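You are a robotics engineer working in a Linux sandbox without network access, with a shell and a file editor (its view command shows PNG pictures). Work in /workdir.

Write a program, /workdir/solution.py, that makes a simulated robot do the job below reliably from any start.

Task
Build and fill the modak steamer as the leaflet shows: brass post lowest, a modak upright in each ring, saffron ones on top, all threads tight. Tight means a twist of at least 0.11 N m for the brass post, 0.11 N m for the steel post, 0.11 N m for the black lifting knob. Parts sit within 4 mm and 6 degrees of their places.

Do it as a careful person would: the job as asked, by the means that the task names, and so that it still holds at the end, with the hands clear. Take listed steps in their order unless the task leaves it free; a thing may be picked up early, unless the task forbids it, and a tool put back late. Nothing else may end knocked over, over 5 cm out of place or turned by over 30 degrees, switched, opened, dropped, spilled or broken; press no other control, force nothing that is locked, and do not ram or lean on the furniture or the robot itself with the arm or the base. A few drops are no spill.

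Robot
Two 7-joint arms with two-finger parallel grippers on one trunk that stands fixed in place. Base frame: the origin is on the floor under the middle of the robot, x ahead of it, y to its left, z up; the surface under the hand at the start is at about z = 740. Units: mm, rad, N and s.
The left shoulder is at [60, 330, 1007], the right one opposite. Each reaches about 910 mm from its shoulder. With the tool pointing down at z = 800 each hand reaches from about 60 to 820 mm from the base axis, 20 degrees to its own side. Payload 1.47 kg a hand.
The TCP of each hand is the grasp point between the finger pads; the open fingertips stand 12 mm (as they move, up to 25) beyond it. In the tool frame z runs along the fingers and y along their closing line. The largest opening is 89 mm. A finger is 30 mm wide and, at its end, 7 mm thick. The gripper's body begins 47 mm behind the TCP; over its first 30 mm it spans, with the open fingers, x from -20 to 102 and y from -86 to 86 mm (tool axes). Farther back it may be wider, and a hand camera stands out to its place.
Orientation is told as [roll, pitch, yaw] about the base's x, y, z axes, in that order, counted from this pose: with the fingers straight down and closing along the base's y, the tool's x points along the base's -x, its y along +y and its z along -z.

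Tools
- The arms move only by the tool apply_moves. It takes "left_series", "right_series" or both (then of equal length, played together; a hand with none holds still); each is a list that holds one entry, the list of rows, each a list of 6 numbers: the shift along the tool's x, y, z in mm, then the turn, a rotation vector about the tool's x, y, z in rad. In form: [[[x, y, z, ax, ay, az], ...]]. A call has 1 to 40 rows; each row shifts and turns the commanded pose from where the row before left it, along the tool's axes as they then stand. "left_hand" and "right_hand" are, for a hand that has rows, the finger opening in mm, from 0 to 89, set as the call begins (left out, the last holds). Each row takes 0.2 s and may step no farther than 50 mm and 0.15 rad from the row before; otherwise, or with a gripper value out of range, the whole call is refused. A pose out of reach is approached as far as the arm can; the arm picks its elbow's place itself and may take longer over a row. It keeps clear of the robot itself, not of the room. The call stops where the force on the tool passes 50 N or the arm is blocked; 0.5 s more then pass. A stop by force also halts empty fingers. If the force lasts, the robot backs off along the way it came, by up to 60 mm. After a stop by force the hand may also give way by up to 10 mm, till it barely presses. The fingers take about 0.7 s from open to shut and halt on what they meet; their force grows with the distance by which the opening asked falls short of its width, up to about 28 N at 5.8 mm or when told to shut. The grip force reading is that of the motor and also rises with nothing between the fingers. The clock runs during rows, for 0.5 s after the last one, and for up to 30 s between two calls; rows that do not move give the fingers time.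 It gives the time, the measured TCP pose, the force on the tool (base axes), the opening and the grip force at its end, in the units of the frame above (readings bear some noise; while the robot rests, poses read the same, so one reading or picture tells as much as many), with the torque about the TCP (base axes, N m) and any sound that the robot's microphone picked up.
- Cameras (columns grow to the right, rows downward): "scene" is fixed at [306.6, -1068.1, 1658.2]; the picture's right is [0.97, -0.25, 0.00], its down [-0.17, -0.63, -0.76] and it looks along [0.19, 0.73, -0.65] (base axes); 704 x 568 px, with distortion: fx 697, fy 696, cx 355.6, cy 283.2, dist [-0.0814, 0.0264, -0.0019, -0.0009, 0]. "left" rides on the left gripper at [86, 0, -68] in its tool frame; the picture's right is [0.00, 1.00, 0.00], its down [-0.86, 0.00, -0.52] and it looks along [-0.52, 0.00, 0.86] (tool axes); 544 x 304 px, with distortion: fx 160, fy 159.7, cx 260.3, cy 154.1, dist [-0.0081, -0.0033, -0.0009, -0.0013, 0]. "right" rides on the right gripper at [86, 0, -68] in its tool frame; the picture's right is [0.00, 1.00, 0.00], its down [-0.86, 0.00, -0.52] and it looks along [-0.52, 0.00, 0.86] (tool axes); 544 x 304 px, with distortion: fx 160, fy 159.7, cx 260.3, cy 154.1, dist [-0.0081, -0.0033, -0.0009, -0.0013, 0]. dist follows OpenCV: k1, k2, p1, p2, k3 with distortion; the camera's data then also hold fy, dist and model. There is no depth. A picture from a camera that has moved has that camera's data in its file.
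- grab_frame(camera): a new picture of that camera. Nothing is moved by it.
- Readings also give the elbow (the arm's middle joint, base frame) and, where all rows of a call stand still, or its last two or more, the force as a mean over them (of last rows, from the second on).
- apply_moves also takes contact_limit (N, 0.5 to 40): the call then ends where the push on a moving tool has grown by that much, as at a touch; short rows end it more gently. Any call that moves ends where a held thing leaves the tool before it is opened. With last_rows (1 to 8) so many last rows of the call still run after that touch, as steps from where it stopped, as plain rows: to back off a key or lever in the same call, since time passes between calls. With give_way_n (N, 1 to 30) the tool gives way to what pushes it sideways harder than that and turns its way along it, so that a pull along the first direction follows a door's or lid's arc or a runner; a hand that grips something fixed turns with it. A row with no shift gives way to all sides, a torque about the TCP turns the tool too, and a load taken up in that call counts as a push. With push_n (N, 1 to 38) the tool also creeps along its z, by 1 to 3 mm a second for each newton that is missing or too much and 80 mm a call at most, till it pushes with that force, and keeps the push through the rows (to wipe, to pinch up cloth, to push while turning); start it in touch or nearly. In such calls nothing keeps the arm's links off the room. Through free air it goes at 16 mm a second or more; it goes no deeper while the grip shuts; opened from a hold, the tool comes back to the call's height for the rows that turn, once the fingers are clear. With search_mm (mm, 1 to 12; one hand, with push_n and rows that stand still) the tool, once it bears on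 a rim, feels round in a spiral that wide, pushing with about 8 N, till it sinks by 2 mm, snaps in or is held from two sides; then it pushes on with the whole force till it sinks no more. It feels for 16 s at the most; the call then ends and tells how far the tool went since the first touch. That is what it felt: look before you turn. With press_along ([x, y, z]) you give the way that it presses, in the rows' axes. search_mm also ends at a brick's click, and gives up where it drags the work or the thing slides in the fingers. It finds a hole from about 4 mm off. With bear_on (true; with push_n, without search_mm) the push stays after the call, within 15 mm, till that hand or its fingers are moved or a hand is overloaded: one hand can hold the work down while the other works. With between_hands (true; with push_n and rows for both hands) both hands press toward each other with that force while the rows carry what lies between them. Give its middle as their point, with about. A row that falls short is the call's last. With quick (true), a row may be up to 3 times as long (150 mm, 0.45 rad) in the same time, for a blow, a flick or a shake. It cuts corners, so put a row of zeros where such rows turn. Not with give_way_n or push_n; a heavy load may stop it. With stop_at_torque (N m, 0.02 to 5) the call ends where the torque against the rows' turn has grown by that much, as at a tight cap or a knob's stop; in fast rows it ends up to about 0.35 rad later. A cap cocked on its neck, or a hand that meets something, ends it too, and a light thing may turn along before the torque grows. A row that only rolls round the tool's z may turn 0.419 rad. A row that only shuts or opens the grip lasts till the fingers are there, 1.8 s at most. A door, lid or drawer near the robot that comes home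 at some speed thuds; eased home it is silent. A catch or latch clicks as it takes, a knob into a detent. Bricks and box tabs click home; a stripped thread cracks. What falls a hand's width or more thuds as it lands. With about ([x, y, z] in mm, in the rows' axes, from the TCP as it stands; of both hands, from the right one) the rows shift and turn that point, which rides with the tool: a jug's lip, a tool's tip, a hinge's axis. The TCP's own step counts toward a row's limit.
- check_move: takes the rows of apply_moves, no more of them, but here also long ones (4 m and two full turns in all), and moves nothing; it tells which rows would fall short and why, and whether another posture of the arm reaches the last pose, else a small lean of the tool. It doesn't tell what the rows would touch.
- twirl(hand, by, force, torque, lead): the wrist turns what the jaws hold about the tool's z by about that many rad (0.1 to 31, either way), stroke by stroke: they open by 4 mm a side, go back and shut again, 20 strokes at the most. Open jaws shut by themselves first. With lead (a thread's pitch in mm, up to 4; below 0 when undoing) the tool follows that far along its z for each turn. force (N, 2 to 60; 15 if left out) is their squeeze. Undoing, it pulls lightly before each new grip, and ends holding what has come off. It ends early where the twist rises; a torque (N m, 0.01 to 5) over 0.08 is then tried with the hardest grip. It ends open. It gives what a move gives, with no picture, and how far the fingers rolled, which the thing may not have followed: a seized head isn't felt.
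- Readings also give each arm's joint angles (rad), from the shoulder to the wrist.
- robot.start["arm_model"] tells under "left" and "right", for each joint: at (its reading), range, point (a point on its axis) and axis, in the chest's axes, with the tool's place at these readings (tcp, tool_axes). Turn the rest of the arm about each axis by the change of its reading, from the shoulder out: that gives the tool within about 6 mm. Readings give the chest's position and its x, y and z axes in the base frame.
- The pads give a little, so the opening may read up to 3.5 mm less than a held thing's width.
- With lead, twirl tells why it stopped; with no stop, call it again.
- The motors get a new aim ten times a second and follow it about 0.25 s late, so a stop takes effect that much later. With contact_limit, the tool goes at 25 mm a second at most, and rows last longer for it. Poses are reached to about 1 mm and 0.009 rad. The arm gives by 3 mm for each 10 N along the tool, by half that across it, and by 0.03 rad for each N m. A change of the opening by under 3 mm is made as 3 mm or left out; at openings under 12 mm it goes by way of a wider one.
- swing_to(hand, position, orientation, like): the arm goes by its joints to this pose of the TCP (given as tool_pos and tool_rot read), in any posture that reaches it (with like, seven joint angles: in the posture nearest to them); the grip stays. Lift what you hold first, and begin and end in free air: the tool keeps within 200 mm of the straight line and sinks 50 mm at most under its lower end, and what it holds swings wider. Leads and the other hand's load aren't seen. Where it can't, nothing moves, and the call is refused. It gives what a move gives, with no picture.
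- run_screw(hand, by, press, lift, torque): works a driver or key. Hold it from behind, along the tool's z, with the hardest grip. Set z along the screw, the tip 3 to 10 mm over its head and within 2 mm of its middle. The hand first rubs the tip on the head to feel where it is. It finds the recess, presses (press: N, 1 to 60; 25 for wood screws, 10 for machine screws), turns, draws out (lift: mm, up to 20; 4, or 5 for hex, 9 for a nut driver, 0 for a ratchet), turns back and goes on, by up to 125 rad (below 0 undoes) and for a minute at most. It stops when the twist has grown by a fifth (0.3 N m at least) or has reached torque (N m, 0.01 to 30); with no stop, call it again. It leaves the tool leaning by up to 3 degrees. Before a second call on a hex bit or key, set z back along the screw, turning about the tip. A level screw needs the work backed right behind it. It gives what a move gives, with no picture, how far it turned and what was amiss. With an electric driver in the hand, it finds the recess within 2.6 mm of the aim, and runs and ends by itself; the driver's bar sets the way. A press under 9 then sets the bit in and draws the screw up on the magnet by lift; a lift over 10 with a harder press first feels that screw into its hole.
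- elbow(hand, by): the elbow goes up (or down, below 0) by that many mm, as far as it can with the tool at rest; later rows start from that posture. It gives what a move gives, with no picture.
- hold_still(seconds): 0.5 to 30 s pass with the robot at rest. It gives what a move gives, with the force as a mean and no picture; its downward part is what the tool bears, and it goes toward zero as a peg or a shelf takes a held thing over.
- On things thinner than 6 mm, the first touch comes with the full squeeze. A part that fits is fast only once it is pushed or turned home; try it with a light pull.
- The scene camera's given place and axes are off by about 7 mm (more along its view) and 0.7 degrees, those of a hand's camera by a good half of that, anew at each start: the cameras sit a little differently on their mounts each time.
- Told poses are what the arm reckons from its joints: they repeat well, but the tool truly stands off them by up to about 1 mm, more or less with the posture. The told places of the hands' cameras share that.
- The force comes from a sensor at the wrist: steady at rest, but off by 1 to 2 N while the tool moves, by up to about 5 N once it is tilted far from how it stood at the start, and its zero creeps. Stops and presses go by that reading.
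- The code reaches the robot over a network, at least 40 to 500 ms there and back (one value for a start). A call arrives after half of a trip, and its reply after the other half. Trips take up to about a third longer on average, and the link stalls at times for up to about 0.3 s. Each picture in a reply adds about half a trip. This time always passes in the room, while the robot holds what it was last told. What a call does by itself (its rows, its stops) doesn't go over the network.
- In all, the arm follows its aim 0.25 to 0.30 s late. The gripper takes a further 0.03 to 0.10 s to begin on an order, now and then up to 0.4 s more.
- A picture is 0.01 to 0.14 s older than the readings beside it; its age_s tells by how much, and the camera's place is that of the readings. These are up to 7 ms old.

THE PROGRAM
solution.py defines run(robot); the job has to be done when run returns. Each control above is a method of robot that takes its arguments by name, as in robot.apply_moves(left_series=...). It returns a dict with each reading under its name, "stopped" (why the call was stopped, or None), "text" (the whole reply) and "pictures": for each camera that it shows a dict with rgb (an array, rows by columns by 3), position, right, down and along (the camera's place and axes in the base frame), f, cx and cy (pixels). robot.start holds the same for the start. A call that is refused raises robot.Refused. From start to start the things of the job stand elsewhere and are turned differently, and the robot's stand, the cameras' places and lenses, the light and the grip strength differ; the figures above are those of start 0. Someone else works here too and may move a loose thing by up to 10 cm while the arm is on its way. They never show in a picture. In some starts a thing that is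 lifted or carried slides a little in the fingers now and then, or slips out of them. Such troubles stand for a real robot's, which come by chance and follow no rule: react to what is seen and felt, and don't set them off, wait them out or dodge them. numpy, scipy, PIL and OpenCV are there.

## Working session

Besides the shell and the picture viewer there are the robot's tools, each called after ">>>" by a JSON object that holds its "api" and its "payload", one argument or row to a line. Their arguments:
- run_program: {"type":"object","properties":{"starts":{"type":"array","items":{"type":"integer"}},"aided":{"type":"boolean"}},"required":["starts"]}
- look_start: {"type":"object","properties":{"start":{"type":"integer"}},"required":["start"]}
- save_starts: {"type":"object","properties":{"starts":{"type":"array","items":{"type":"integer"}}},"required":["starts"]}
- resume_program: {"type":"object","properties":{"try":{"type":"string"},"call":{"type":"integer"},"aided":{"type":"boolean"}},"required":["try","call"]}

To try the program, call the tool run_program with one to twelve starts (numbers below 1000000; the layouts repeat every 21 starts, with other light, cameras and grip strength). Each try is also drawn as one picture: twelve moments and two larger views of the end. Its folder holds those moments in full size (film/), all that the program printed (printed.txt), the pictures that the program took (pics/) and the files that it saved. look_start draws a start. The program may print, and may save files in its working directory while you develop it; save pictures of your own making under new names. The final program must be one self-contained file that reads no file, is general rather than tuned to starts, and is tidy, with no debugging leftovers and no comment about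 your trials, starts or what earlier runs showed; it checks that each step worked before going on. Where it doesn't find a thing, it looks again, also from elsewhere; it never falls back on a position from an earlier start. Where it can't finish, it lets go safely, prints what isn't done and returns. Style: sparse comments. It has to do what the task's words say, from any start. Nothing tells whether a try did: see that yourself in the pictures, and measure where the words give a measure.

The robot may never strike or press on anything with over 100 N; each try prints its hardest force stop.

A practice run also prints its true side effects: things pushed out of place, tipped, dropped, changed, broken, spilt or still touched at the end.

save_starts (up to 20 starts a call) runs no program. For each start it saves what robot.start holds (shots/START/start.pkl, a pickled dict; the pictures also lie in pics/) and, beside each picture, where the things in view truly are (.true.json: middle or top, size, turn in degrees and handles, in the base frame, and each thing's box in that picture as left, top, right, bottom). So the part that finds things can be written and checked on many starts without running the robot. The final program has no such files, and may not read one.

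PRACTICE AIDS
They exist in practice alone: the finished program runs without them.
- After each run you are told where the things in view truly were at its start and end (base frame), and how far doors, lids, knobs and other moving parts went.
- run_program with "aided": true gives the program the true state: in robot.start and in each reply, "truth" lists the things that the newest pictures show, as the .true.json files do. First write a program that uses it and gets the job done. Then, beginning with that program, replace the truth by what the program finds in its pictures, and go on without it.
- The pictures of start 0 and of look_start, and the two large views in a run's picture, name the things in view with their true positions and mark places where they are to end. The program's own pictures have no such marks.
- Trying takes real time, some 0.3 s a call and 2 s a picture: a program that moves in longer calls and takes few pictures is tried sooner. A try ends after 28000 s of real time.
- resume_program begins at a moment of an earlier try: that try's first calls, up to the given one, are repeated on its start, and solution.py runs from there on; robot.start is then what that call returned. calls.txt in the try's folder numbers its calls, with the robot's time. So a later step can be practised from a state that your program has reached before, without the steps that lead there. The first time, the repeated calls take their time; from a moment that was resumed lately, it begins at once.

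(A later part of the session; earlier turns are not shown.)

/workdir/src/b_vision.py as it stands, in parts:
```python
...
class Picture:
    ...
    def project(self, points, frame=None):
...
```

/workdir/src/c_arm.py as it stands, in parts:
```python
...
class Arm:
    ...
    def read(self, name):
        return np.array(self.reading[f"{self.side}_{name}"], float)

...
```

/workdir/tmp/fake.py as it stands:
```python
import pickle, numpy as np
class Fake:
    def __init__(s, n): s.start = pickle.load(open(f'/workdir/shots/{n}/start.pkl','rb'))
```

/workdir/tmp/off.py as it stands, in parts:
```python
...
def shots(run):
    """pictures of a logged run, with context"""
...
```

```bash
cd /workdir && cat src/e_job.py dev/log.py tmp/off.py tmp/mock.py tmp/pv.py tmp/sec.sh
```

```text
# ---------------------------------------------------------------- the job

PECKS = sorted((1.3 * (i * toward(0) + j * toward(60)) for i in range(-3, 4) for j in range(-3, 4) if abs(i + j) < 4),
               key=np.linalg.norm)
LEAD = 0.8


@dataclass
class Plan:
    arm: Arm
    hold: Hold
    relay: Thing = None


class Job(Workshop):
    def pick_poses(self, arm, hold, ground, bare):
        thing = hold.thing
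        facing = Thing(thing.kind, thing.at, arm.outward(thing.at))
        frames = [thing.frame] if thing.lying else spins(thing.frame, 90) if thing.solid is PLATE else spins(facing.frame)
        return arm.approaches(hold, frames, ground, bare, False)

    def place_poses(self, arm, hold, frames, ground):
        return arm.approaches(hold, frames, ground, ground, True)

    def plan(self, thing, frames):
        """How to get a thing into one of the frames: straight there, or else first to another place on the table."""
        ground, bare = self.ground(), self.ground(thing)
        arms = sorted(self.arms, key=lambda arm: arm is not self.working)
        upright, most = Thing(thing.kind, thing.at), 30 if thing.solid is MODAK else 16
        if thing.solid is PLATE or not thing.lying:
            for hold, arm in itertools.product(holds(thing, most), arms):
                if self.pick_poses(arm, hold, ground, bare) and self.place_poses(arm, hold, frames, bare):
                    return Plan(arm, hold)
        placer = next((arm for hold, arm in itertools.product(holds(upright, most), arms)
                       if self.place_poses(arm, hold, frames, bare)), None)
        if placer is None:
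            raise Trouble(f"cannot reach the place for the {thing.kind}")
        picks = [(hold, arm) for hold, arm in itertools.product(holds(thing), arms)
                 if self.pick_poses(arm, hold, ground, bare)]
        need = upright.radius + (45 if thing.kind in RODS else 24)
        for company in ([placer], []):
            spots = {arm: self.free_spots(thing, [arm] + company, need) for arm in arms}
            for hold, arm in picks:
                for spot in spots[arm]:
                    relay = Thing(thing.kind, spot)
                    if self.place_poses(arm, hold, spins(relay.frame, 30), bare):
                        return Plan(arm, hold, relay)
            if not thing.lying:
                break
        for hold, arm in picks if thing.lying else ():
            for spot, swing in itertools.product(self.free_spots(thing, [arm], 70), (180, 135, 225, 90, 270)):
                relay = Thing(thing.kind, spot, arm.outward(spot) + swing, True)
                if self.place_poses(arm, hold, [relay.frame], bare) and any(
                        self.pick_poses(arm, steep, bare, bare) for steep in holds(relay) if steep.grip[2, 2] < -0.65):
                    return Plan(arm, hold, relay)
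        raise Trouble(f"cannot get at the {thing.kind}")

    def come_over(self, arm, options, ground):
        for T, hover in options[:4]:
            if arm.travel(hover, ground, [T]):
                return T, hover
        raise Trouble("found no clear way")

    def pick(self, arm, hold):
        thing, ground, bare = hold.thing, self.ground(), self.ground(hold.thing)
        arm.grip(hold.opening)
        T, hover = self.come_over(arm, self.pick_poses(arm, hold, ground, bare), ground)
        if not still_there(arm.picture(), thing):
            raise Trouble(f"the {thing.kind} has moved")
        if thing.kind in RODS and not thing.lying:
            self.centre(arm, hold, T, bare)
        self.come_down(arm, T)
        if not arm.squeeze(hold):
            arm.grip(hold.opening)
            raise Trouble(f"missed the {thing.kind}")
        arm.take(hold)
        self.things.remove(thing)
        arm.move(hover, 15)
        if not arm.holding:
            raise Trouble(f"the {thing.kind} slipped out")

    def come_down(self, arm, T):
        if arm.lower(T, 3, 5) > 3:
            raise Trouble("the fingers met something")

    def centre(self, arm, hold, T, bare):
        """Pinches a standing rod crosswise first, so that it ends in the middle of the pads."""
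        for angle in (90, -90):
            turns = [swung(T, hold.thing.frame[:3, 3], about(UP, a)) for a in np.linspace(0, angle, 13)]
            over = [shifted(S, (arm.aim[2, 3] - T[2, 3]) * UP) for S in turns]
            if arm.trace(arm.joints, over + turns[::-1]) is not None and all(
                    hand_clear(S, bare, hold.opening) for S in turns):
                arm.play(over)
                self.come_down(arm, turns[-1])
                arm.grip(0)
                arm.grip(hold.opening)
                arm.play(turns[::-1])
                return

    def let_go(self, arm, hover):
        arm.grip(arm.hold.parting)
        arm.take(None)
        arm.move(shifted(arm.aim, (hover[2, 3] - arm.aim[2, 3]) * UP), 15)

    def set_down(self, arm, frames):
        ground = self.ground()
        T, hover = self.come_over(arm, self.place_poses(arm, arm.hold, frames, ground), ground)
        arm.lower(shifted(T, 11 * UP), 3, 5)
        if arm.lower(shifted(T, -4 * UP), 1.5 if arm.hold.soft else 2.5, 1) > 12 and arm.hold.thing.kind in RODS:
            raise Trouble(f"the {arm.hold.thing.kind} touched down too early")
        self.let_go(arm, hover)

    def put_on_table(self, arm, relay):
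        picture = arm.look(at_height(relay.at, TABLE), (200, 260), self.ground())
        if picture:
            self.note([picture])
        if any(apart(other.at, relay.at) < other.radius + relay.radius for other in self.things):
            raise Trouble("the spot is no longer free")
        self.set_down(arm, [relay.frame] if relay.lying else spins(relay.frame, 30))
        self.things.append(relay)

    def choose(self, kind, frames):
        """The thing of that kind to take next, and the arm to look at it with."""
        axis = frames[0][:3, 3]
        for _ in range(2):
            things = sorted(self.of_kind(kind), key=lambda thing: (
                min(apart(thing.at, axis), 200) * 3 + apart(thing.at, self.nearest_arm(thing.at).shoulder)))
            for thing in things:
                if thing.solid is not MODAK:
                    return thing, self.nearest_arm(thing.at)
                try:
                    return thing, self.plan(thing, frames).arm
                except Trouble:
                    continue
            self.resurvey()
        raise Trouble(f"found no {kind} in reach")

    def fetch(self, kind, frames):
        """Picks up a thing of that kind in a way that suits the frames; gives the arm that holds it."""
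        thing, arm = self.choose(kind, frames)
        for _ in range(9):
            self.ready(arm)
            thing = self.inspect(arm, thing)
            plan = self.plan(thing, frames)
            if plan.arm is not arm:
                arm = plan.arm
                continue
            self.pick(arm, plan.hold)
            if plan.relay is None:
                return arm
            self.put_on_table(arm, plan.relay)
            thing = plan.relay
            arm = self.plan(thing, frames).arm
        raise Trouble(f"could not get a good hold of the {kind}")

    def seat(self, arm, T, stud, sunk):
        """Lowers the load over the stud to within sunk of the pose, feeling round for it if need be."""
        for offset in PECKS:
            aim = shifted(T, offset)
            above = shifted(aim, (stud + 4) * UP)
            if arm.lower(above, 3, 5) > 3:
                break
            if arm.lower(shifted(aim, -3 * UP), 2.5, 1) < sunk + 3:
                return
            arm.move(above)
        raise Trouble(f"the {arm.hold.thing.kind} did not go over the stud")

    def plate_in_hand(self, arm, picture):
        T = picture.tool @ np.linalg.inv(arm.hold.grip)
        tips = placed(picture.tool, [0, 0, 19])
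        guesses = [swung(T, tips, about(picture.tool[:3, 0], a) @ about(picture.tool[:3, 1], b))
                   for a in range(-20, 21, 4) for b in (-10, -5, 0, 5, 10)]
        found = find_plate(picture, guesses, (-6, -3, 0, 3, 6), 10)
        if not found or len(found[1]) < 14:
            raise Trouble("cannot make out the plate in the hand")
        arm.hold.grip = np.linalg.inv(found[0]) @ picture.tool
        arm.take(arm.hold)

    def find_base(self):
        for _ in range(2):
            for dish in self.of_kind("base") + self.of_kind("plate"):
                arm = self.nearest_arm(dish.at)
                self.ready(arm)
                try:
                    self.inspect(arm, dish)
                except Trouble:
                    pass
                if len(self.of_kind("base")) == 1:
                    return self.of_kind("base")[0]
            self.resurvey()
        raise Trouble("found no base")

    def add_plate(self):
        def frames():
            if self.top is None:
                return spins(pose(at_height(base.at, BOSS)), 90)
            return spins(shifted(self.top, STOREY * UP), 90)

        base = self.find_base() if self.top is None else None
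        arm = self.fetch("plate", frames())
        self.plate_in_hand(arm, arm.picture())
        if base:
            base = self.inspect(arm, base)
        else:
            self.find_stack(arm)
        ground = self.ground()
        T, hover = self.come_over(arm, self.place_poses(arm, arm.hold, frames(), ground), ground)
        goal = T @ np.linalg.inv(arm.hold.grip)
        self.plate_in_hand(arm, arm.picture())
        arm.move(shifted(goal @ arm.hold.grip, hover[:3, 3] - T[:3, 3]))
        self.seat(arm, goal @ arm.hold.grip, 14, 5)
        self.let_go(arm, hover)
        self.things = [thing for thing in self.things if thing is not base]
        self.top, self.above_top = goal, []

    def add_rod(self, kind):
        def frames():
            return spins(shifted(self.top, FLOOR * UP))

        arm = self.fetch(kind, frames())
        self.find_stack(arm)
        ground = self.ground()
        T, hover = self.come_over(arm, self.place_poses(arm, arm.hold, frames(), ground), ground)
        stud = 14 - FLOOR if self.top[2, 3] < BOSS + 20 else 12 - FLOOR
        self.seat(arm, T, stud, stud - 3.5)
        self.screw(arm)
        arm.grip(arm.hold.parting)
        arm.play([swung(arm.aim, self.top[:3, 3], turn(f * turn_vector(T[:3, :3] @ arm.aim[:3, :3].T)[2] * UP))
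                  for f in np.linspace(0, 1, 15)])
        self.let_go(arm, hover)
        self.above_top.append((SOLIDS[kind], FLOOR * UP))

    def screw(self, arm):
        """Turns the rod in the hand down its thread, stroke by stroke, and then tight."""
        hold, start, ground = arm.hold, arm.aim, self.ground()
        foot = (start @ np.linalg.inv(hold.grip))[:3, 3]

        def spun(angle, push=0.0):
            return shifted(swung(start, foot, about(UP, angle)), -push * UP)

        def limit(way):
            q, angle = arm.joints, 0
            while abs(angle) < 104 and hand_clear(spun(angle + 8 * way), ground, hold.opening):
                q = arm.trace(q, [spun(angle + 8 * way)])
                if q is None:
                    break
                angle += 8 * way
            return angle

        def twist():
            return -float(arm.read("torque")[2] + np.cross(arm.tool[:3, 3] - foot, arm.read("force"))[2] / 1000)

        def angle_now():
            return math.degrees(turn_vector(arm.aim[:3, :3] @ start[:3, :3].T)[2])

        def new_grip():
            arm.grip(hold.width + 10)
            arm.play([spun(a) for a in np.linspace(angle_now(), first, int((first - angle_now()) / 8) + 2)])
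            zero = np.mean([twist() for _ in range(3) if not arm.play([arm.aim])])
            if not arm.squeeze(hold):
                raise Trouble(f"the {hold.thing.kind} is not where it was")
            return zero

        first, last = limit(1), limit(-1)
        turned, angle = 0.0, 0
        while turned < 3600:
            path = [spun(a, 1.2 + LEAD * (angle - a) / 360) for a in np.arange(angle, last - 1, -8.0)]
            stopped = arm.play(path, stop_at_torque=0.06) if len(path) > 1 else None
            turned += angle - angle_now()
            zero, angle = new_grip(), first
            if not stopped:
                continue
            arm.move(spun(first, 2.2))
            tight = 0
            for a in np.arange(first - 2.5, max(last, first - 60), -2.5):
                arm.play(between(arm.aim, swung(arm.aim, foot, about(UP, -2.5))))
                torque = abs(twist() - zero)
                tight = tight + 1 if torque > 0.165 else 0
                if tight == 2:
                    return
            new_grip()
        raise Trouble(f"the {hold.thing.kind} did not get tight")

    def add_modak(self, kind):
        def frames():
            return spins(self.top @ pose(ring + FLOOR * UP))

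        free = [ring for ring in RINGS if all(apart(ring, at) > 20 for _, at in self.above_top)]
        ring = max(free, key=lambda ring: placed(self.top, ring)[0])
        arm = self.fetch(kind, frames())
        self.find_stack(arm)
        self.set_down(arm, frames())
        self.above_top.append((MODAK, ring + FLOOR * UP))
        self.find_stack(arm)

    def recover(self):
        """Puts back whatever is in the hand and gets clear."""
        arm = self.working
        arm.rise(45)
        if arm.holding:
            thing = arm.hold.thing
            for spot in [thing.at] + self.free_spots(thing, [arm], thing.radius + 25):
                try:
                    self.put_on_table(arm, Thing(thing.kind, spot, thing.heading, thing.lying))
                    return
                except Trouble:
                    if not arm.holding:
                        break
        if arm.hold:
            arm.take(None)
            arm.grip(89)
            self.resurvey()

    def steps(self):
        for rod, colour in (("brass post", "white"), ("steel post", "white"), ("knob", "saffron")):
            yield f"plate under the {rod}", self.add_plate
            if not self.arms[1].calibrated:
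                yield "look over the right side", lambda: self.ready(self.arms[1])
            yield rod, lambda: self.add_rod(rod)
            for n in range(1, 5):
                yield f"{colour} modak {n} round the {rod}", lambda: self.add_modak(f"{colour} modak")


def run(robot):
    job = Job(robot)
    job.ready(job.arms[0])
    for name, step in job.steps():
        for attempt in range(4):
            try:
                step()
                break
            except Trouble as trouble:
                print(f"{name}: {trouble}")
                job.recover()
        else:
            print("not done:", name)
            break
    job.working.park(job.ground())


def _instrument():
    import pickle, functools, traceback, re, time
    global run, fit_outline, find_plate
    np.set_printoptions(precision=2, suppress=True, linewidth=220)
    out = open('log.txt', 'w'); st = dict(n=0, pics=0, depth=0, ctx=[], shots=[], t=0)
    def say(*a): print(' ' * st['depth'], *a, file=out, flush=True, sep=' ')
    globals()['say'] = say; globals()['ST'] = st
    def short(x):
        if isinstance(x, Thing): return '%s@%.1f,%.1f h%.0f%s' % (x.kind, x.at[0], x.at[1], x.heading, ' lying' * int(x.lying))
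        if isinstance(x, Arm): return x.side
        if isinstance(x, Hold): return 'hold(%s w%.0f)' % (short(x.thing), x.width)
        if isinstance(x, Plan): return 'plan(%s tilt %.0f w%.0f -> %s)' % (x.arm.side, math.degrees(math.acos(min(1, -(x.hold.thing.frame @ x.hold.grip)[2, 2]))), x.hold.width, short(x.relay))
        if isinstance(x, np.ndarray) and x.shape == (4, 4): return 'T%s%s' % (x[:3, 3], Rotation.from_matrix(x[:3, :3] @ (DOWN if x[2, 2] < 0 else np.eye(3))).as_euler('xyz', degrees=True).round(1))
        if isinstance(x, (str, int, float, bool, type(None), np.floating, np.bool_)): return str(x)
        if isinstance(x, tuple): return '(' + ' '.join(map(short, x)) + ')'
        return '.'
    globals()['short'] = short
    class Proxy:
        def __init__(s, r): s.r = r; s.start = r.start; s.Refused = r.Refused
        def __getattr__(s, name):
            def call(**k):
                st['n'] += 1
                r = getattr(s.r, name)(**k)
                h = k.get('hand') or k.get('camera') or ('left' if 'left_series' in k else 'right')
                if name == 'grab_frame': st['pics'] += 1; say('#%d pic %d' % (st['n'], st['pics'])); return r
                o = {a: (round(b, 2) if isinstance(b, float) else b) for a, b in k.items() if 'series' not in a and a not in ('like', 'position', 'orientation')}
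                extra = [l for l in r['text'].split('\n') if 'sound' in l or 'heard' in l]
                say('#%d' % st['n'], name[:5], h[0], len(k.get(h + '_series', [[]])[0]), o or '', r[h + '_tool_pos'], 'F', r[h + '_force'], 'Tz', r[h + '_torque'][2], 'w', r[h + '_grip_width'], r[h + '_grasp_force'], 't%.0f' % r['t'], ('STOP ' + r['stopped'][:110]) if r['stopped'] else '', *extra)
                st['t'] = r['t']
                return r
            return call
    def wrap(cls, name):
        f = getattr(cls, name)
        @functools.wraps(f)
        def g(self, *a, **k):
            say('>', name, *map(short, a)); st['depth'] += 1; st['ctx'].append(name)
            try: r = f(self, *a, **k)
            except Trouble as e: say('!!', e); raise
            finally: st['depth'] -= 1; st['ctx'].pop()
            if r is not None: say('<', name, short(r))
            if name == 'find_stack': say('  top', short(self.top))
            if name == 'plate_in_hand': say('  in hand', short(a[1].tool @ np.linalg.inv(a[0].hold.grip)))
            return r
        setattr(cls, name, g)
    for n in 'survey calibrate inspect find_stack plan pick centre let_go set_down put_on_table fetch seat plate_in_hand add_plate add_rod screw add_modak recover check_modak check_height tighten'.split():
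        if hasattr(Job, n): wrap(Job, n)
    wrap(Arm, 'park')
    fo, fp, pic = fit_outline, find_plate, Arm.picture
    def fit_outline(p, t):
        r = fo(p, t); say('fit', short(r[0]), '%.3f' % r[1]); return r
    def find_plate(*a, **k):
        r = fp(*a, **k); say('holes', r and (len(r[1]), short(r[0]))); return r
    def picture(self):
        p = pic(self); j = st.get('job')
        st['shots'].append(dict(call=st['n'], ctx=list(st['ctx']), side=self.side, tool=p.tool, opening=p.opening, load=p.load, mount=self.mount, top=j and j.top, above=j and list(j.above_top), things=j and [(t.kind, t.at, t.heading, t.lying) for t in j.things]))
        return p
    Arm.picture = picture
    init = Job.__init__
    def init2(self, robot): init(self, robot); st['job'] = self
    Job.__init__ = init2
    real = run
    def run(robot):
        try: real(Proxy(robot))
        except Exception: traceback.print_exc(file=out); print(traceback.format_exc()[-700:])
        finally:
            pickle.dump(st['shots'], open('shots.pkl', 'wb')); out.close()
            print('calls', st['n'], 'pics', st['pics'], 't', st['t'])


_instrument()
import sys,time,glob,json,pickle,os
sys.path.insert(0,'/workdir/tmp')
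from fake import Fake
for f in sorted(glob.glob('/workdir/src/*.py')): exec(compile(open(f).read(),f,'exec'))
np.set_printoptions(precision=2, suppress=True, linewidth=200)
CAMR=np.array([[0,1,0],[-0.856,0,-0.517],[-0.517,0,0.856]]).T
class FakeArm:
    def __init__(s,side): s.side=side; s.mount=np.eye(4); s.opening=89; s.tool=np.eye(4)
def load(f, arm, opening=89):
    d=json.load(open(f[:-4]+'.json')); d['rgb']=cv2.imread(f)[:,:,::-1].copy()
    R=np.array([d['right'],d['down'],d['along']]).T@CAMR.T
    arm.tool=pose(np.array(d['position'])-R@CAMERA,R); arm.opening=opening
    p=Picture(d,arm); p.name=f; return p
def load_run(run):
    arms={s:FakeArm(s) for s in('left','right')}
    return [load(f,arms[f.split('_')[-1][:-4]]) for f in sorted(glob.glob(run+'/pics/*.png')) if '/000_' not in f and 'scene' not in f], arms
def truth(s):
    t=json.load(open(f'/workdir/shots/{s%21}/pics/000_scene.true.json'))
    return t if isinstance(t,list) else t.get('things',t)
def top(im): return np.ascontiguousarray(im[::-1,::-1])
def load_cal(run):
    ps,arms=load_run(run); m,log=pickle.load(open(run+'/log.pkl','rb'))
    for s in arms: arms[s].mount=m[s]
    return ps,arms,log
def surveys(ps): return [p for p in ps if p.told[2,3]>1010]
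def shots(run):
    """pictures of a logged run, with context"""
    S=pickle.load(open(run+'/shots.pkl','rb')); fs=[f for f in sorted(glob.glob(run+'/pics/*.png'),key=lambda f:int(os.path.basename(f).split('_')[0])) if '/000_' not in f]
    assert len(fs)==len(S),(len(fs),len(S)); out=[]; last={s['side']:s['mount'] for s in S}
    for f,s in zip(fs,S):
        a=FakeArm(s['side']); a.mount=last[s['side']]; a.tool=s['tool']; a.load=s['load']; a.read=lambda n,s=s:s['opening']
        d=json.load(open(f[:-4]+'.json')); d['rgb']=cv2.imread(f)[:,:,::-1].copy()
        p=Picture(d,a); p.name=f; p.info=s; out.append(p)
    return out
import sys; sys.path.insert(0,'/workdir/tmp')
exec(open("/workdir/tmp/off.py").read())
import copy
class Mock:
    class Refused(Exception): pass
    def __init__(s,n):
        s.start=Fake(n).start; s.state={k:v for k,v in s.start.items() if k not in('pictures','arm_model')}; s.state['stopped']=None
        s.kin={h:Arm(s,h) for h in('left','right')}; s.calls=0; s.pics=0; s.rows=0
    def put(s,h,T,q):
        s.state[h+'_tool_pos']=T[:3,3].copy(); s.state[h+'_tool_rot']=Rotation.from_matrix(T[:3,:3]@DOWN.T).as_euler('xyz'); s.state[h+'_joint angles']=q
    def apply_moves(s,**k):
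        h='left' if 'left_series' in k else 'right'; a=s.kin[h]; a.reading=s.state; T=a.tool; q=a.joints; s.calls+=1
        rows=k[h+'_series'][0]; assert 1<=len(rows)<=40
        for r in rows:
            assert np.linalg.norm(r[:3])<=50 and np.linalg.norm(r[3:])<=0.15,r
            T=T@pose(r[:3],turn(r[3:])); st=a.follow(q,T,30); s.rows+=1
            if st is None: print('   !! out of reach',h,T[:3,3])
            else:
                q=st[0]
                if np.linalg.norm(st[1][5]-a.shoulder)>648: print('   !! stretch',h,T[:3,3])
        s.put(h,T,q); s.state['stopped']='torque' if 'stop_at_torque' in k else None
        if h+'_hand' in k: s.state[h+'_grip_width']=k[h+'_hand']; s.state[h+'_torque']=[0,0,-.2 if k[h+'_hand']<1 else 0]
        return dict(s.state)
    def swing_to(s,hand,position,orientation,like):
        s.put(hand,pose(position,Rotation.from_euler('xyz',orientation).as_matrix()@DOWN),np.array(like)); return dict(s.state)
def layout(n,seed):
    rng=np.random.default_rng(seed); allt={}
    for f in glob.glob(f'/workdir/shots/{n}/pics/*.true.json'):
        t=json.load(open(f)); t=t if isinstance(t,list) else t.get('things',t)
        for x in t: allt[(x['name'],tuple(x['centre']))]=x
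    th=[Thing(nm.replace('steamer ',''),np.array(c[:2]),float(x['yaw'])) for (nm,c),x in allt.items()]
    need=[(k,c-sum(t.kind==k for t in th)) for k,c in(('white modak',8),('saffron modak',4),('plate',3))]
    for k in [k for k,c in need for _ in range(c)]+list(RODS):
        while True:
            t=Thing(k,np.array([rng.uniform(400,840),rng.uniform(-450,150) if k!='plate' else rng.uniform(100,600)]),rng.uniform(-180,180),k in RODS)
            if all(apart(t.at,o.at)>t.radius+o.radius+12 for o in th) and min(apart(t.at,(60,y)) for y in(330,-330))<835: th.append(t); break
    return th
def trial(n,seed,verbose=False):
    r=Mock(n); j=Job(r); j.things=layout(n,seed); log=[]
    j.scenery=(GRID[...,0]<270)|(GRID[...,1]<-600)|(GRID[...,1]>800)|(GRID[...,0]>1040)|((GRID[...,0]>890)&(np.abs(GRID[...,1]+100)<210))
    for a in j.arms: a.calibrated=True
    def pic(a): r.pics+=1; return True
    Arm.picture=pic; Job.note=lambda s,p:None; Job.measure=lambda s,p,t:t; Job.plate_in_hand=lambda *a:None; Job.resurvey=lambda s:None
    if hasattr(Job,'check_modak'): Job.check_modak=lambda s,*a:None
    if hasattr(Job,'check_height'): Job.check_height=lambda s,*a:None
    globals()['still_there']=lambda *a:True; globals()['find_plate']=lambda p,g,*a,**k:(g[0],HOLES,None)
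    def sq(a,h):
        a.grip(h.width if h.soft else 0); return True
    Arm.squeeze=sq; Arm.holding=property(lambda a:a.hold is not None)
    pk=Job.pick
    def pick(arm,hold):
        pk(j,arm,hold); log.append('%s%s%d'%(arm.side[0].upper(),(hold.thing.kind[:2] if hold.thing.solid is not MODAK else '')+('_' if hold.thing.lying else '')+('e' if hold.width>60 else ''),round(math.degrees(math.acos(min(1,-arm.tool[2,2]))))))
    j.pick=pick; t0=time.time()
    j.ready(j.arms[0])
    for name,step in j.steps():
        for k in range(3):
            try: step(); log.append('|'); break
            except Trouble as e: log.append(f'<{name}: {e}>'); j.recover()
        else: log.append('FAILED'); break
    print(n,seed,' '.join(log).replace(' | ','|'),'calls',r.calls,'pics',r.pics,'rows',r.rows,'%.0fs'%(time.time()-t0),flush=True)
if __name__=='__main__':
    seed=int(sys.argv[1])
    for n in sys.argv[2:]: trial(int(n),seed+int(n))
exec(open('/workdir/tmp/off.py').read())
# pv.py run pic pic ... (1-based as in the log) ; run can repeat
ims=[];run=None
for a in sys.argv[1:]:
    if 'start' in a: run='/workdir/runs/'+a; fs=[f for f in sorted(glob.glob(run+'/pics/*.png'),key=lambda f:int(os.path.basename(f).split('_')[0])) if '/000_' not in f]
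    else:
        im=cv2.imread(fs[int(a)-1]); cv2.putText(im,run.split('/')[-1]+' '+a,(4,296),0,.5,(0,0,255)); ims.append(im)
c=min(3,len(ims)) if len(ims)!=4 else 2
while len(ims)%c: ims.append(ims[0]*0)
cv2.imwrite('/workdir/tmp/o.png',np.vstack([np.hstack(ims[i:i+c]) for i in range(0,len(ims),c)]))
#!/bin/bash
# sec.sh run pattern nth lines
n=$(grep -n "$2" runs/$1/log.txt | sed -n "$3p" | cut -d: -f1); sed -n "${n},$((n+$4))p" runs/$1/log.txt | sed "s/^ *//; s/apply //; s/stopped in row/row/; s/(.* hand): the //; s/'//g; s/contact_limit/cl/; s/stop_at_torque/tq/" | cut -c1-${5:-150}
```

```bash
cd /workdir && ls runs | tail -8; cat tmp/scr.py; grep -n "^ *> " runs/024_start0/log.txt | sed 's/  */ /g' | cut -c1-90 | head -60
```

```text
020_start9
021_start0
022_start0
023_start0
023_start3
024_start0
024_start3
024_start6
import sys,re
for run in sys.argv[1:]:
    on=False
    for l in open(f'/workdir/runs/{run}/log.txt'):
        if '> screw' in l: on=True; print('\n'+run,end=': '); grip=None
        elif on and ('> let_go' in l or '!!' in l): on=False; print(l.strip()[:30])
        elif on and ' F ' in l:
            m=re.search(r"apply . (\d+) (\{.*?\})? ?\[(.*?)\] F \[(.*?)\] Tz (\S+) w (\S+)",l)
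            if not m: continue
            n,o,p,F,T,w=m.groups(); o=o or ''; fz=F.split(',')[2].strip(); z=p.split(',')[2].strip()
            if '_hand' in o: grip="hand': 0.0" in o; print('(' if grip else ')',end='')
            elif grip is not False: print(f"{'S' if 'STOP' in l else ''}{n}:{T}/{fz}" + (f'@{z}' if int(n)>3 else ''),end=' ')
1: > park .
4: > park .
7: > survey left
27: > calibrate left T[509.37 171.22 740. ][0. 0. 0.]
47: > survey left .
49: > add_plate
50: > park .
53: > inspect left base@619.4,-54.0 h0
59: > fetch plate .
60: > inspect left plate@508.9,173.5 h0
65: > plan plate@507.9,173.7 h57 .
67: > pick left hold(plate@507.9,173.7 h57 w3)
76: > plate_in_hand left .
79: > inspect left base@620.6,-48.7 h0
87: > plate_in_hand left .
91: > seat left T[566.31 5.83 803.48][ 4. -1.4 -135.4] 14 5
94: > let_go left T[566.88 5.6 829.56][ 3.1 -1.1 -135.3]
97: > park .
100: > survey right
114: > calibrate right T[619.8 -48.82 772. ][ 0. 0. 90.]
137: > survey right .
139: > add_rod brass post
140: > fetch brass post .
141: > park .
144: > inspect right brass post@827.1,-138.0 h75 lying
150: > plan brass post@825.6,-142.6 h255 lying .
152: > pick right hold(brass post@825.6,-142.6 h255 lying w72)
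159: > put_on_table right brass post@520.0,126.0 h270 lying
162: > set_down right .
166: > let_go right T[517.8 126.01 792.2 ][ 0. 22. 179.7]
169: > plan brass post@520.0,126.0 h270 lying .
171: > inspect right brass post@520.0,126.0 h270 lying
177: > plan brass post@517.9,127.8 h270 lying .
179: > pick right hold(brass post@517.9,127.8 h270 lying w22)
186: > put_on_table right brass post@518.0,128.0 h0
189: > set_down right .
193: > let_go right T[497.96 128. 850.24][ 0. -48. -0.]
196: > plan brass post@518.0,128.0 h0 .
198: > inspect right brass post@518.0,128.0 h0
204: > plan brass post@517.2,129.7 h0 .
206: > pick right hold(brass post@517.2,129.7 h0 w22)
210: > centre right hold(brass post@517.2,129.7 h0 w22) T[517.23 129.66 792.9 ][ 0. 0. -13
220: > find_stack right
227: > seat right T[619.62 -49.13 826.5 ][ 0. 0. -150.1] 12.4 8.9
230: > screw right
486: > let_go right T[619.62 -49.13 880.75][ 0. 0. -150.1]
489: > add_modak white modak
490: > fetch white modak .
491: > plan white modak@746.1,-29.3 h0 .
493: > inspect right white modak@746.1,-29.3 h0
499: > plan white modak@745.0,-27.6 h0 .
501: > pick right hold(white modak@745.0,-27.6 h0 w38)
508: > recover
510: > add_modak white modak
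511: > fetch white modak .
512: > plan white modak@745.0,-27.6 h0 .
514: > inspect right white modak@745.0,-27.6 h0
522: > plan white modak@743.3,-82.0 h0 .
524: > pick right hold(white modak@743.3,-82.0 h0 w38)
539: > find_stack right
```

```bash
cd /workdir && tmp/sec.sh 024_start0 "> seat" 2 45; echo ...; sed -n 430,489p runs/024_start0/log.txt | sed "s/^ *//; s/apply //; s/stopped in row/row/; s/(.* hand): the //; s/'//g; s/contact_limit/cl/; s/stop_at_torque/tq/" | cut -c1-150 | tail -45
```

```text
> seat right T[619.62 -49.13 826.5 ][   0.     0.  -150.1] 12.4 8.9
#134 r 8 {cl: 3} [619.6, -48.7, 841.9] F [-0.9, -0.5, -0.1] Tz 0.01 w 22.1 28.4 t236 
#135 r 20 {cl: 2.5} [620.0, -49.1, 831.7] F [-0.8, -0.4, -1.0] Tz 0.0 w 22.1 28.0 t239 STOP row 12 force on the tool changed by as much as was asked; 
> screw right
#136 r 14 {tq: 0.06} [619.7, -49.3, 831.4] F [-1.5, -2.5, 0.8] Tz -0.01 w 22.1 27.7 t243 
#137 r 4 {right_hand: 32.0} [619.9, -49.3, 830.6] F [-0.8, -0.5, 0.4] Tz 0.01 w 32.0 0.1 t244 
#138 r 28  [619.6, -48.5, 832.7] F [-0.9, -0.5, 0.4] Tz 0.01 w 32.0 0.1 t251 
#139 r 1  [619.7, -48.9, 832.6] F [-1.0, -0.6, 0.3] Tz 0.01 w 32.0 0.0 t251 
#140 r 1  [619.7, -48.8, 832.6] F [-0.9, -0.6, 0.3] Tz 0.01 w 32.0 0.0 t252 
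#141 r 1  [619.7, -48.8, 832.6] F [-0.9, -0.5, 0.4] Tz 0.01 w 32.0 0.0 t253 
#142 r 4 {right_hand: 0.0} [619.8, -48.6, 832.9] F [-0.5, -0.4, 1.2] Tz -0.01 w 22.1 28.0 t255 
#143 r 27 {tq: 0.06} [619.9, -48.7, 832.9] F [-0.9, -0.3, 0.7] Tz 0.02 w 22.1 27.7 t256 STOP row 3 torque grew by the amount asked; the commanded pose
#144 r 4 {right_hand: 32.0} [620.0, -48.7, 832.9] F [-0.9, -0.7, 0.4] Tz 0.0 w 32.0 0.2 t258 
#145 r 2  [619.9, -48.8, 831.2] F [-0.9, -0.6, 0.5] Tz 0.0 w 32.0 0.1 t259 
#146 r 1  [620.1, -48.8, 831.7] F [-0.9, -0.7, 0.6] Tz 0.01 w 32.0 0.0 t259 
#147 r 1  [620.0, -48.8, 831.6] F [-0.9, -0.6, 0.5] Tz 0.01 w 32.0 0.2 t260 
#148 r 1  [620.0, -48.8, 831.6] F [-1.0, -0.6, 0.6] Tz 0.01 w 32.0 0.1 t261 
#149 r 4 {right_hand: 0.0} [620.0, -48.9, 831.6] F [-1.3, -0.9, 0.7] Tz 0.0 w 21.6 28.3 t263 
#150 r 1  [620.0, -48.9, 831.6] F [-2.6, -1.9, 3.9] Tz 0.0 w 21.6 27.3 t263 
#151 r 1  [620.0, -48.9, 831.6] F [-2.7, -1.9, 4.0] Tz 0.02 w 21.6 28.5 t264 
#152 r 1  [620.0, -48.9, 831.6] F [-2.1, -1.1, 3.6] Tz 0.02 w 21.6 27.8 t265 
#153 r 1  [620.0, -48.9, 831.5] F [-2.4, -1.8, 4.2] Tz 0.02 w 21.6 28.3 t266 
#154 r 1  [620.0, -48.9, 831.5] F [-2.2, -1.6, 4.2] Tz 0.02 w 21.6 28.2 t267 
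#155 r 1  [620.0, -48.9, 831.5] F [-2.1, -1.8, 3.8] Tz 0.02 w 21.6 27.9 t267 
#156 r 1  [620.0, -48.9, 831.5] F [-2.0, -1.8, 3.8] Tz 0.02 w 21.6 28.1 t268 
#157 r 1  [620.0, -49.0, 831.5] F [-2.1, -1.6, 3.8] Tz 0.02 w 21.6 28.3 t269 
#158 r 1  [619.9, -49.0, 831.5] F [-2.4, -1.5, 3.9] Tz 0.02 w 21.6 27.1 t270 
#159 r 1  [619.9, -49.0, 831.5] F [-2.4, -1.6, 4.0] Tz 0.02 w 21.6 28.2 t271 
#160 r 1  [619.9, -49.0, 831.5] F [-2.3, -1.9, 4.1] Tz 0.02 w 21.6 27.9 t272 
#161 r 1  [619.9, -49.0, 831.4] F [-2.3, -2.1, 4.5] Tz 0.02 w 21.6 27.5 t272 
#162 r 1  [619.9, -49.0, 831.4] F [-2.3, -2.0, 4.3] Tz 0.02 w 21.6 28.4 t273 
#163 r 1  [619.9, -49.0, 831.4] F [-2.5, -1.9, 4.2] Tz 0.02 w 21.6 27.8 t274 
#164 r 1  [619.9, -49.0, 831.4] F [-2.2, -1.7, 4.1] Tz 0.02 w 21.6 27.9 t275 
#165 r 1  [619.8, -49.0, 831.4] F [-2.1, -1.3, 3.9] Tz 0.02 w 21.6 28.0 t276 
#166 r 1  [619.8, -49.0, 831.4] F [-1.8, -1.4, 3.8] Tz 0.02 w 21.6 27.4 t276 
#167 r 1  [619.8, -49.0, 831.4] F [-1.8, -1.8, 3.8] Tz 0.03 w 21.6 27.6 t277 
#168 r 1  [619.8, -49.0, 831.4] F [-1.9, -1.9, 3.9] Tz 0.02 w 22.1 27.6 t278 
#169 r 1  [619.8, -49.0, 831.4] F [-2.0, -1.5, 4.4] Tz 0.02 w 22.1 27.6 t279 
#170 r 1  [619.8, -49.0, 831.3] F [-2.1, -1.6, 4.2] Tz 0.02 w 22.1 28.3 t280 
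#171 r 1  [619.8, -49.0, 831.3] F [-2.1, -1.8, 4.1] Tz 0.02 w 22.1 27.5 t280 
#172 r 1  [619.7, -49.0, 831.3] F [-2.5, -1.8, 4.3] Tz 0.03 w 22.1 28.1 t281 
#173 r 1  [619.7, -48.9, 831.3] F [-2.5, -1.8, 4.2] Tz 0.02 w 22.1 27.8 t282 
#174 r 4 {right_hand: 32.0} [619.7, -49.0, 831.3] F [-1.0, -0.5, 0.6] Tz 0.0 w 32.0 0.1 t284 
#175 r 9  [620.5, -49.2, 831.2] F [-1.2, -0.5, 0.7] Tz 0.01 w 32.0 0.0 t287 
#176 r 1  [620.1, -48.8, 831.0] F [-1.0, -0.6, 0.5] Tz 0.01 w 32.0 0.0 t287 
#177 r 1  [620.1, -48.7, 831.0] F [-0.9, -0.6, 0.5] Tz 0.0 w 32.0 0.1 t288 
...
#350 r 1  [620.7, -49.5, 831.3] F [-3.1, -1.6, 3.5] Tz 0.03 w 22.1 28.1 t508 
#351 r 1  [620.7, -49.6, 831.3] F [-2.8, -1.5, 3.3] Tz 0.03 w 22.1 28.2 t509 
#352 r 1  [620.6, -49.6, 831.3] F [-2.7, -1.8, 3.4] Tz 0.04 w 22.1 27.6 t510 
#353 r 1  [620.6, -49.6, 831.3] F [-2.8, -2.0, 3.4] Tz 0.03 w 22.1 27.8 t510 
#354 r 1  [620.6, -49.7, 831.3] F [-3.0, -2.0, 3.8] Tz 0.03 w 22.1 27.7 t511 
#355 r 1  [620.5, -49.7, 831.3] F [-2.8, -1.6, 3.9] Tz 0.03 w 22.1 28.4 t512 
#356 r 1  [620.5, -49.7, 831.3] F [-3.0, -2.0, 3.7] Tz 0.03 w 22.1 27.7 t513 
#357 r 1  [620.5, -49.7, 831.2] F [-3.2, -1.9, 3.9] Tz 0.03 w 22.1 27.9 t514 
#358 r 1  [620.4, -49.7, 831.2] F [-3.2, -1.9, 3.9] Tz 0.03 w 22.1 28.1 t514 
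#359 r 1  [620.7, -49.5, 831.2] F [-3.8, -3.1, 4.4] Tz 0.03 w 22.1 28.0 t515 
#360 r 1  [620.7, -49.5, 831.2] F [-3.0, -2.3, 3.6] Tz 0.03 w 22.1 28.0 t516 
#361 r 1  [620.6, -49.5, 831.2] F [-3.0, -1.9, 3.6] Tz 0.03 w 22.1 27.6 t517 
#362 r 1  [620.6, -49.6, 831.2] F [-3.0, -1.5, 3.4] Tz 0.03 w 22.1 27.7 t518 
#363 r 1  [620.5, -49.6, 831.2] F [-3.1, -1.5, 3.4] Tz 0.03 w 22.1 27.7 t519 
#364 r 1  [620.5, -49.6, 831.2] F [-1.9, -1.4, 2.5] Tz 0.03 w 22.1 27.6 t519 
#365 r 1  [620.4, -49.6, 831.1] F [-1.7, -1.4, 3.1] Tz 0.03 w 22.1 28.5 t520 
#366 r 1  [620.4, -49.6, 831.1] F [-1.8, -1.2, 3.3] Tz 0.03 w 22.1 28.2 t521 
#367 r 1  [620.3, -49.6, 831.1] F [-2.0, -1.1, 3.4] Tz 0.03 w 22.1 27.8 t522 
#368 r 1  [620.3, -49.6, 831.1] F [-2.1, -1.3, 3.2] Tz 0.03 w 22.1 28.1 t523 
#369 r 1  [620.3, -49.6, 831.1] F [-1.9, -1.2, 3.8] Tz 0.03 w 22.1 27.5 t524 
#370 r 1  [620.2, -49.6, 831.1] F [-1.7, -1.2, 3.4] Tz 0.03 w 22.1 27.9 t524 
#371 r 1  [620.2, -49.6, 831.1] F [-1.8, -1.3, 3.6] Tz 0.03 w 22.1 27.5 t525 
#372 r 1  [620.1, -49.6, 831.1] F [-2.0, -1.3, 3.3] Tz 0.03 w 22.1 28.0 t526 
#373 r 4 {right_hand: 32.0} [620.1, -49.4, 829.7] F [-1.1, -0.9, 0.6] Tz 0.01 w 32.0 0.1 t528 
#374 r 9  [620.1, -49.0, 830.3] F [-1.2, -0.8, 0.6] Tz 0.01 w 32.0 0.1 t530 
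#375 r 1  [620.4, -49.2, 830.8] F [-1.1, -0.7, 0.5] Tz 0.01 w 32.0 0.0 t531 
#376 r 1  [620.4, -49.2, 830.8] F [-1.1, -0.7, 0.6] Tz 0.01 w 32.0 0.1 t532 
#377 r 1  [620.4, -49.2, 830.8] F [-1.0, -0.8, 0.6] Tz 0.01 w 32.0 0.1 t532 
#378 r 4 {right_hand: 0.0} [620.4, -49.2, 830.8] F [-0.9, -0.6, 0.7] Tz 0.01 w 22.1 27.9 t534 
#379 r 27 {tq: 0.06} [620.1, -49.4, 830.8] F [-0.9, -0.8, 0.8] Tz 0.13 w 22.1 27.5 t535 STOP row 5 torque grew by the amount asked; the commanded pose
#380 r 4 {right_hand: 32.0} [620.1, -49.4, 830.8] F [-1.1, -0.6, 0.4] Tz 0.01 w 31.7 0.1 t537 
#381 r 4  [620.7, -48.5, 831.4] F [-1.1, -0.7, 0.4] Tz 0.01 w 32.0 0.1 t538 
#382 r 1  [620.7, -48.6, 831.4] F [-1.1, -0.8, 0.4] Tz 0.02 w 32.0 0.0 t539 
#383 r 1  [620.7, -48.6, 831.4] F [-1.1, -0.8, 0.5] Tz 0.01 w 32.0 0.1 t540 
#384 r 1  [620.7, -48.6, 831.4] F [-1.1, -0.7, 0.5] Tz 0.01 w 32.0 0.1 t541 
#385 r 4 {right_hand: 0.0} [620.6, -48.7, 831.4] F [-0.7, -0.2, 0.6] Tz 0.05 w 22.1 27.7 t542 
#386 r 1  [620.6, -48.7, 831.4] F [0.4, -1.0, 3.1] Tz 0.02 w 22.1 27.9 t543 
#387 r 1  [620.2, -48.3, 831.3] F [-2.1, -1.8, 4.5] Tz 0.24 w 22.1 27.8 t544 
#388 r 1  [620.2, -48.0, 831.2] F [-1.6, -1.7, 4.2] Tz 0.21 w 22.1 27.7 t545 
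#389 r 4 {right_hand: 37.0} [619.7, -48.7, 829.7] F [-1.3, -0.8, 0.6] Tz 0.02 w 36.8 0.0 t546 
#390 r 15  [619.9, -49.3, 829.6] F [-1.1, -0.7, 0.7] Tz 0.01 w 36.8 0.1 t550 
> let_go right T[619.62 -49.13 880.75][   0.     0.  -150.1]
#391 r 4 {right_hand: 37.0} [620.0, -49.6, 829.2] F [-1.3, -0.7, 0.5] Tz 0.01 w 36.8 0.1 t552 
#392 r 4  [620.2, -49.9, 880.6] F [-1.1, -0.9, 0.4] Tz 0.01 w 36.8 0.0 t553 
> add_modak white modak
```

```bash
cd /workdir && ls runs/024_start0 | head; cat runs/024_start0/printed.txt | tail -20 | cut -c1-400; for s in 0 3 6; do grep -c "" runs/024_start$s/log.txt; done; cat dev/e7.py | head -70
```

```text
calls.txt
film
film.png
log.txt
pics
printed.txt
shots.pkl
solution.py
white modak 1 round the brass post: the white modak has moved
plate under the steel post: cannot make out the plate in the hand
steel post: the steel post has moved
steel post: the steel post has moved
steel post: the steel post has moved
steel post: the steel post has moved
not done: steel post
calls 560 pics 79 t 842.8
847
809
597
def run(robot):
    b = Bot2(robot); h = 'right'; UP = np.array([0, 0, 1.])
    b.last = robot.hold_still(seconds=0.5)
    def endgrip(P, A, th=45):
        t = math.radians(th); a = hd(A)
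        return np.r_[P[:2], 742 + 20 * math.cos(t) + 15 * math.sin(t)] + a * (20 * math.sin(t) - 15 * math.cos(t)), ori(A, th)
    T, R = endgrip(np.array([825.5, -144.5]), 165)
    b.go(h, [600, -250, 900], ori(165), quiet=True)
    b.go(h, T + [-30, 0, 70], R, still=1)
    b.snap(h, 'r0')
    b.go(h, T + 30 * UP, R, still=1)
    b.go(h, T, step=5, contact_limit=4)
    b.go(h, grip=0, still=4)
    b.go(h, T + [-20, 0, 70], step=15, still=2)
    b.snap(h, 'r1')
    Q = np.array([640, -560, 0.])
    T, R = endgrip(Q, 115)
    b.go(h, [720, -450, 860], R)
    b.go(h, T + 70 * UP, R)
    b.go(h, T + 8 * UP, step=15, quiet=True)
    b.go(h, T - 5 * UP, step=2, contact_limit=3)
    b.go(h, grip=89, still=4)
    b.go(h, T + 70 * UP, quiet=True)
    b.go(h, T + 70 * UP, ori(115), quiet=True)
    b.go(h, Q + 830 * UP, ori(205), still=2, grip=40)
    x, f = fit_solid([fix(b.snap(h, 'q1'), XC[h])], lambda x: lying(POST, x), np.array([645, -557, 205.]), np.array([2, 2, 3.])); print(x, f)
    th = math.radians(48); a = hd(x[2])
    T = np.r_[x[:2], 742 + 24 * math.cos(th) + 15 * math.sin(th)] + a * (4 + 24 * math.sin(th) - 15 * math.cos(th))
    b.go(h, T + 50 * UP, ori(x[2], 48), still=1)
    b.go(h, T, step=10, still=1)
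    b.go(h, grip=0, still=4)
    b.go(h, T + 70 * UP, step=15, still=2)
    R0 = ori(x[2], 48); bot = R0.T @ (np.r_[x[:2], 751] - 31 * a - T)
    R1 = ori(65, -42)
    b.go(h, Q + 850 * UP, ori(155, 0), quiet=True)
    b.go(h, Q + 790 * UP - R1 @ bot, R1, still=2)
    b.go(h, Q + 748 * UP - R1 @ bot, step=10)
    b.go(h, Q + 734 * UP - R1 @ bot, step=1, contact_limit=3)
    b.go(h, grip=45, still=4)
    b.go(h, b.pose(h)[0] - 70 * R1[:, 2], step=15, still=1)
    b.go(h, Q + 850 * UP, ori(65), still=1, grip=60)
    x, f = fit_solid([fix(b.snap(h, 'q5'), XC[h])], lambda x: solid(POST, np.r_[x, 740], UP), Q[:2], np.array([2, 2.])); print(x, f)
    x = np.r_[x, 0]
    b.go(h, x + 850 * UP, ori(155), still=1)
    b.go(h, x + 791 * UP, step=10, still=1, grip=40)
    b.go(h, grip=0, still=4)
    b.go(h, grip=34, still=3)
    b.go(h, None, ori(65), still=1)
    b.go(h, grip=0, still=4)
    b.go(h, x + 870 * UP, step=15, still=2)
    b.go(h, [620, -50, 870], ori(120), still=2)
    b.go(h, [620, -50, 843], step=10, still=2)
    b.snap(h, 'q10')
    b.go(h, [620, -50, 820], step=1, contact_limit=4)
    b.go(h, still=3)
    b.snap(h, 'q11')
    def plate(nm):
        p, R, n = fit_plate(fix(b.snap(h, nm), XC[h]), np.array([620, -50, 773.5]), Rz(-90)); print('plate', p.round(2), Rot.from_matrix(R).as_euler('xyz', degrees=True).round(2), n)
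    for k in range(4):
        b.last = robot.twirl(hand=h, by=6, torque=0.18, lead=0.8)
        print(brief(b.last, h).replace('right_', ''))
        try: plate('t%d' % k)
        except Exception as e: print(e)
```

```bash
cd /workdir && cat > tmp/m1.py <<'E'
exec(open('/workdir/tmp/off.py').read())
rows=[]
for s in (0,3,6):
    P=[p for p in shots(f'/workdir/runs/024_start{s}') if p.info['ctx'][-2:]==['add_modak','find_stack']]
    P=P[1::2][:4]; r=[]
    for p in P:
        c=p.project(p.info['top'][:3,3]).astype(int); im=cv2.copyMakeBorder(p.rgb,100,100,100,100,0)[c[1]+5:c[1]+195,c[0]+5:c[0]+195]
        r.append(cv2.resize(im[:,:,::-1],None,fx=2,fy=2,interpolation=cv2.INTER_CUBIC))
    rows.append(np.hstack(r))
cv2.imwrite('tmp/o.png',np.vstack(rows))
E
python3 tmp/m1.py
```

```text
(no output)
```

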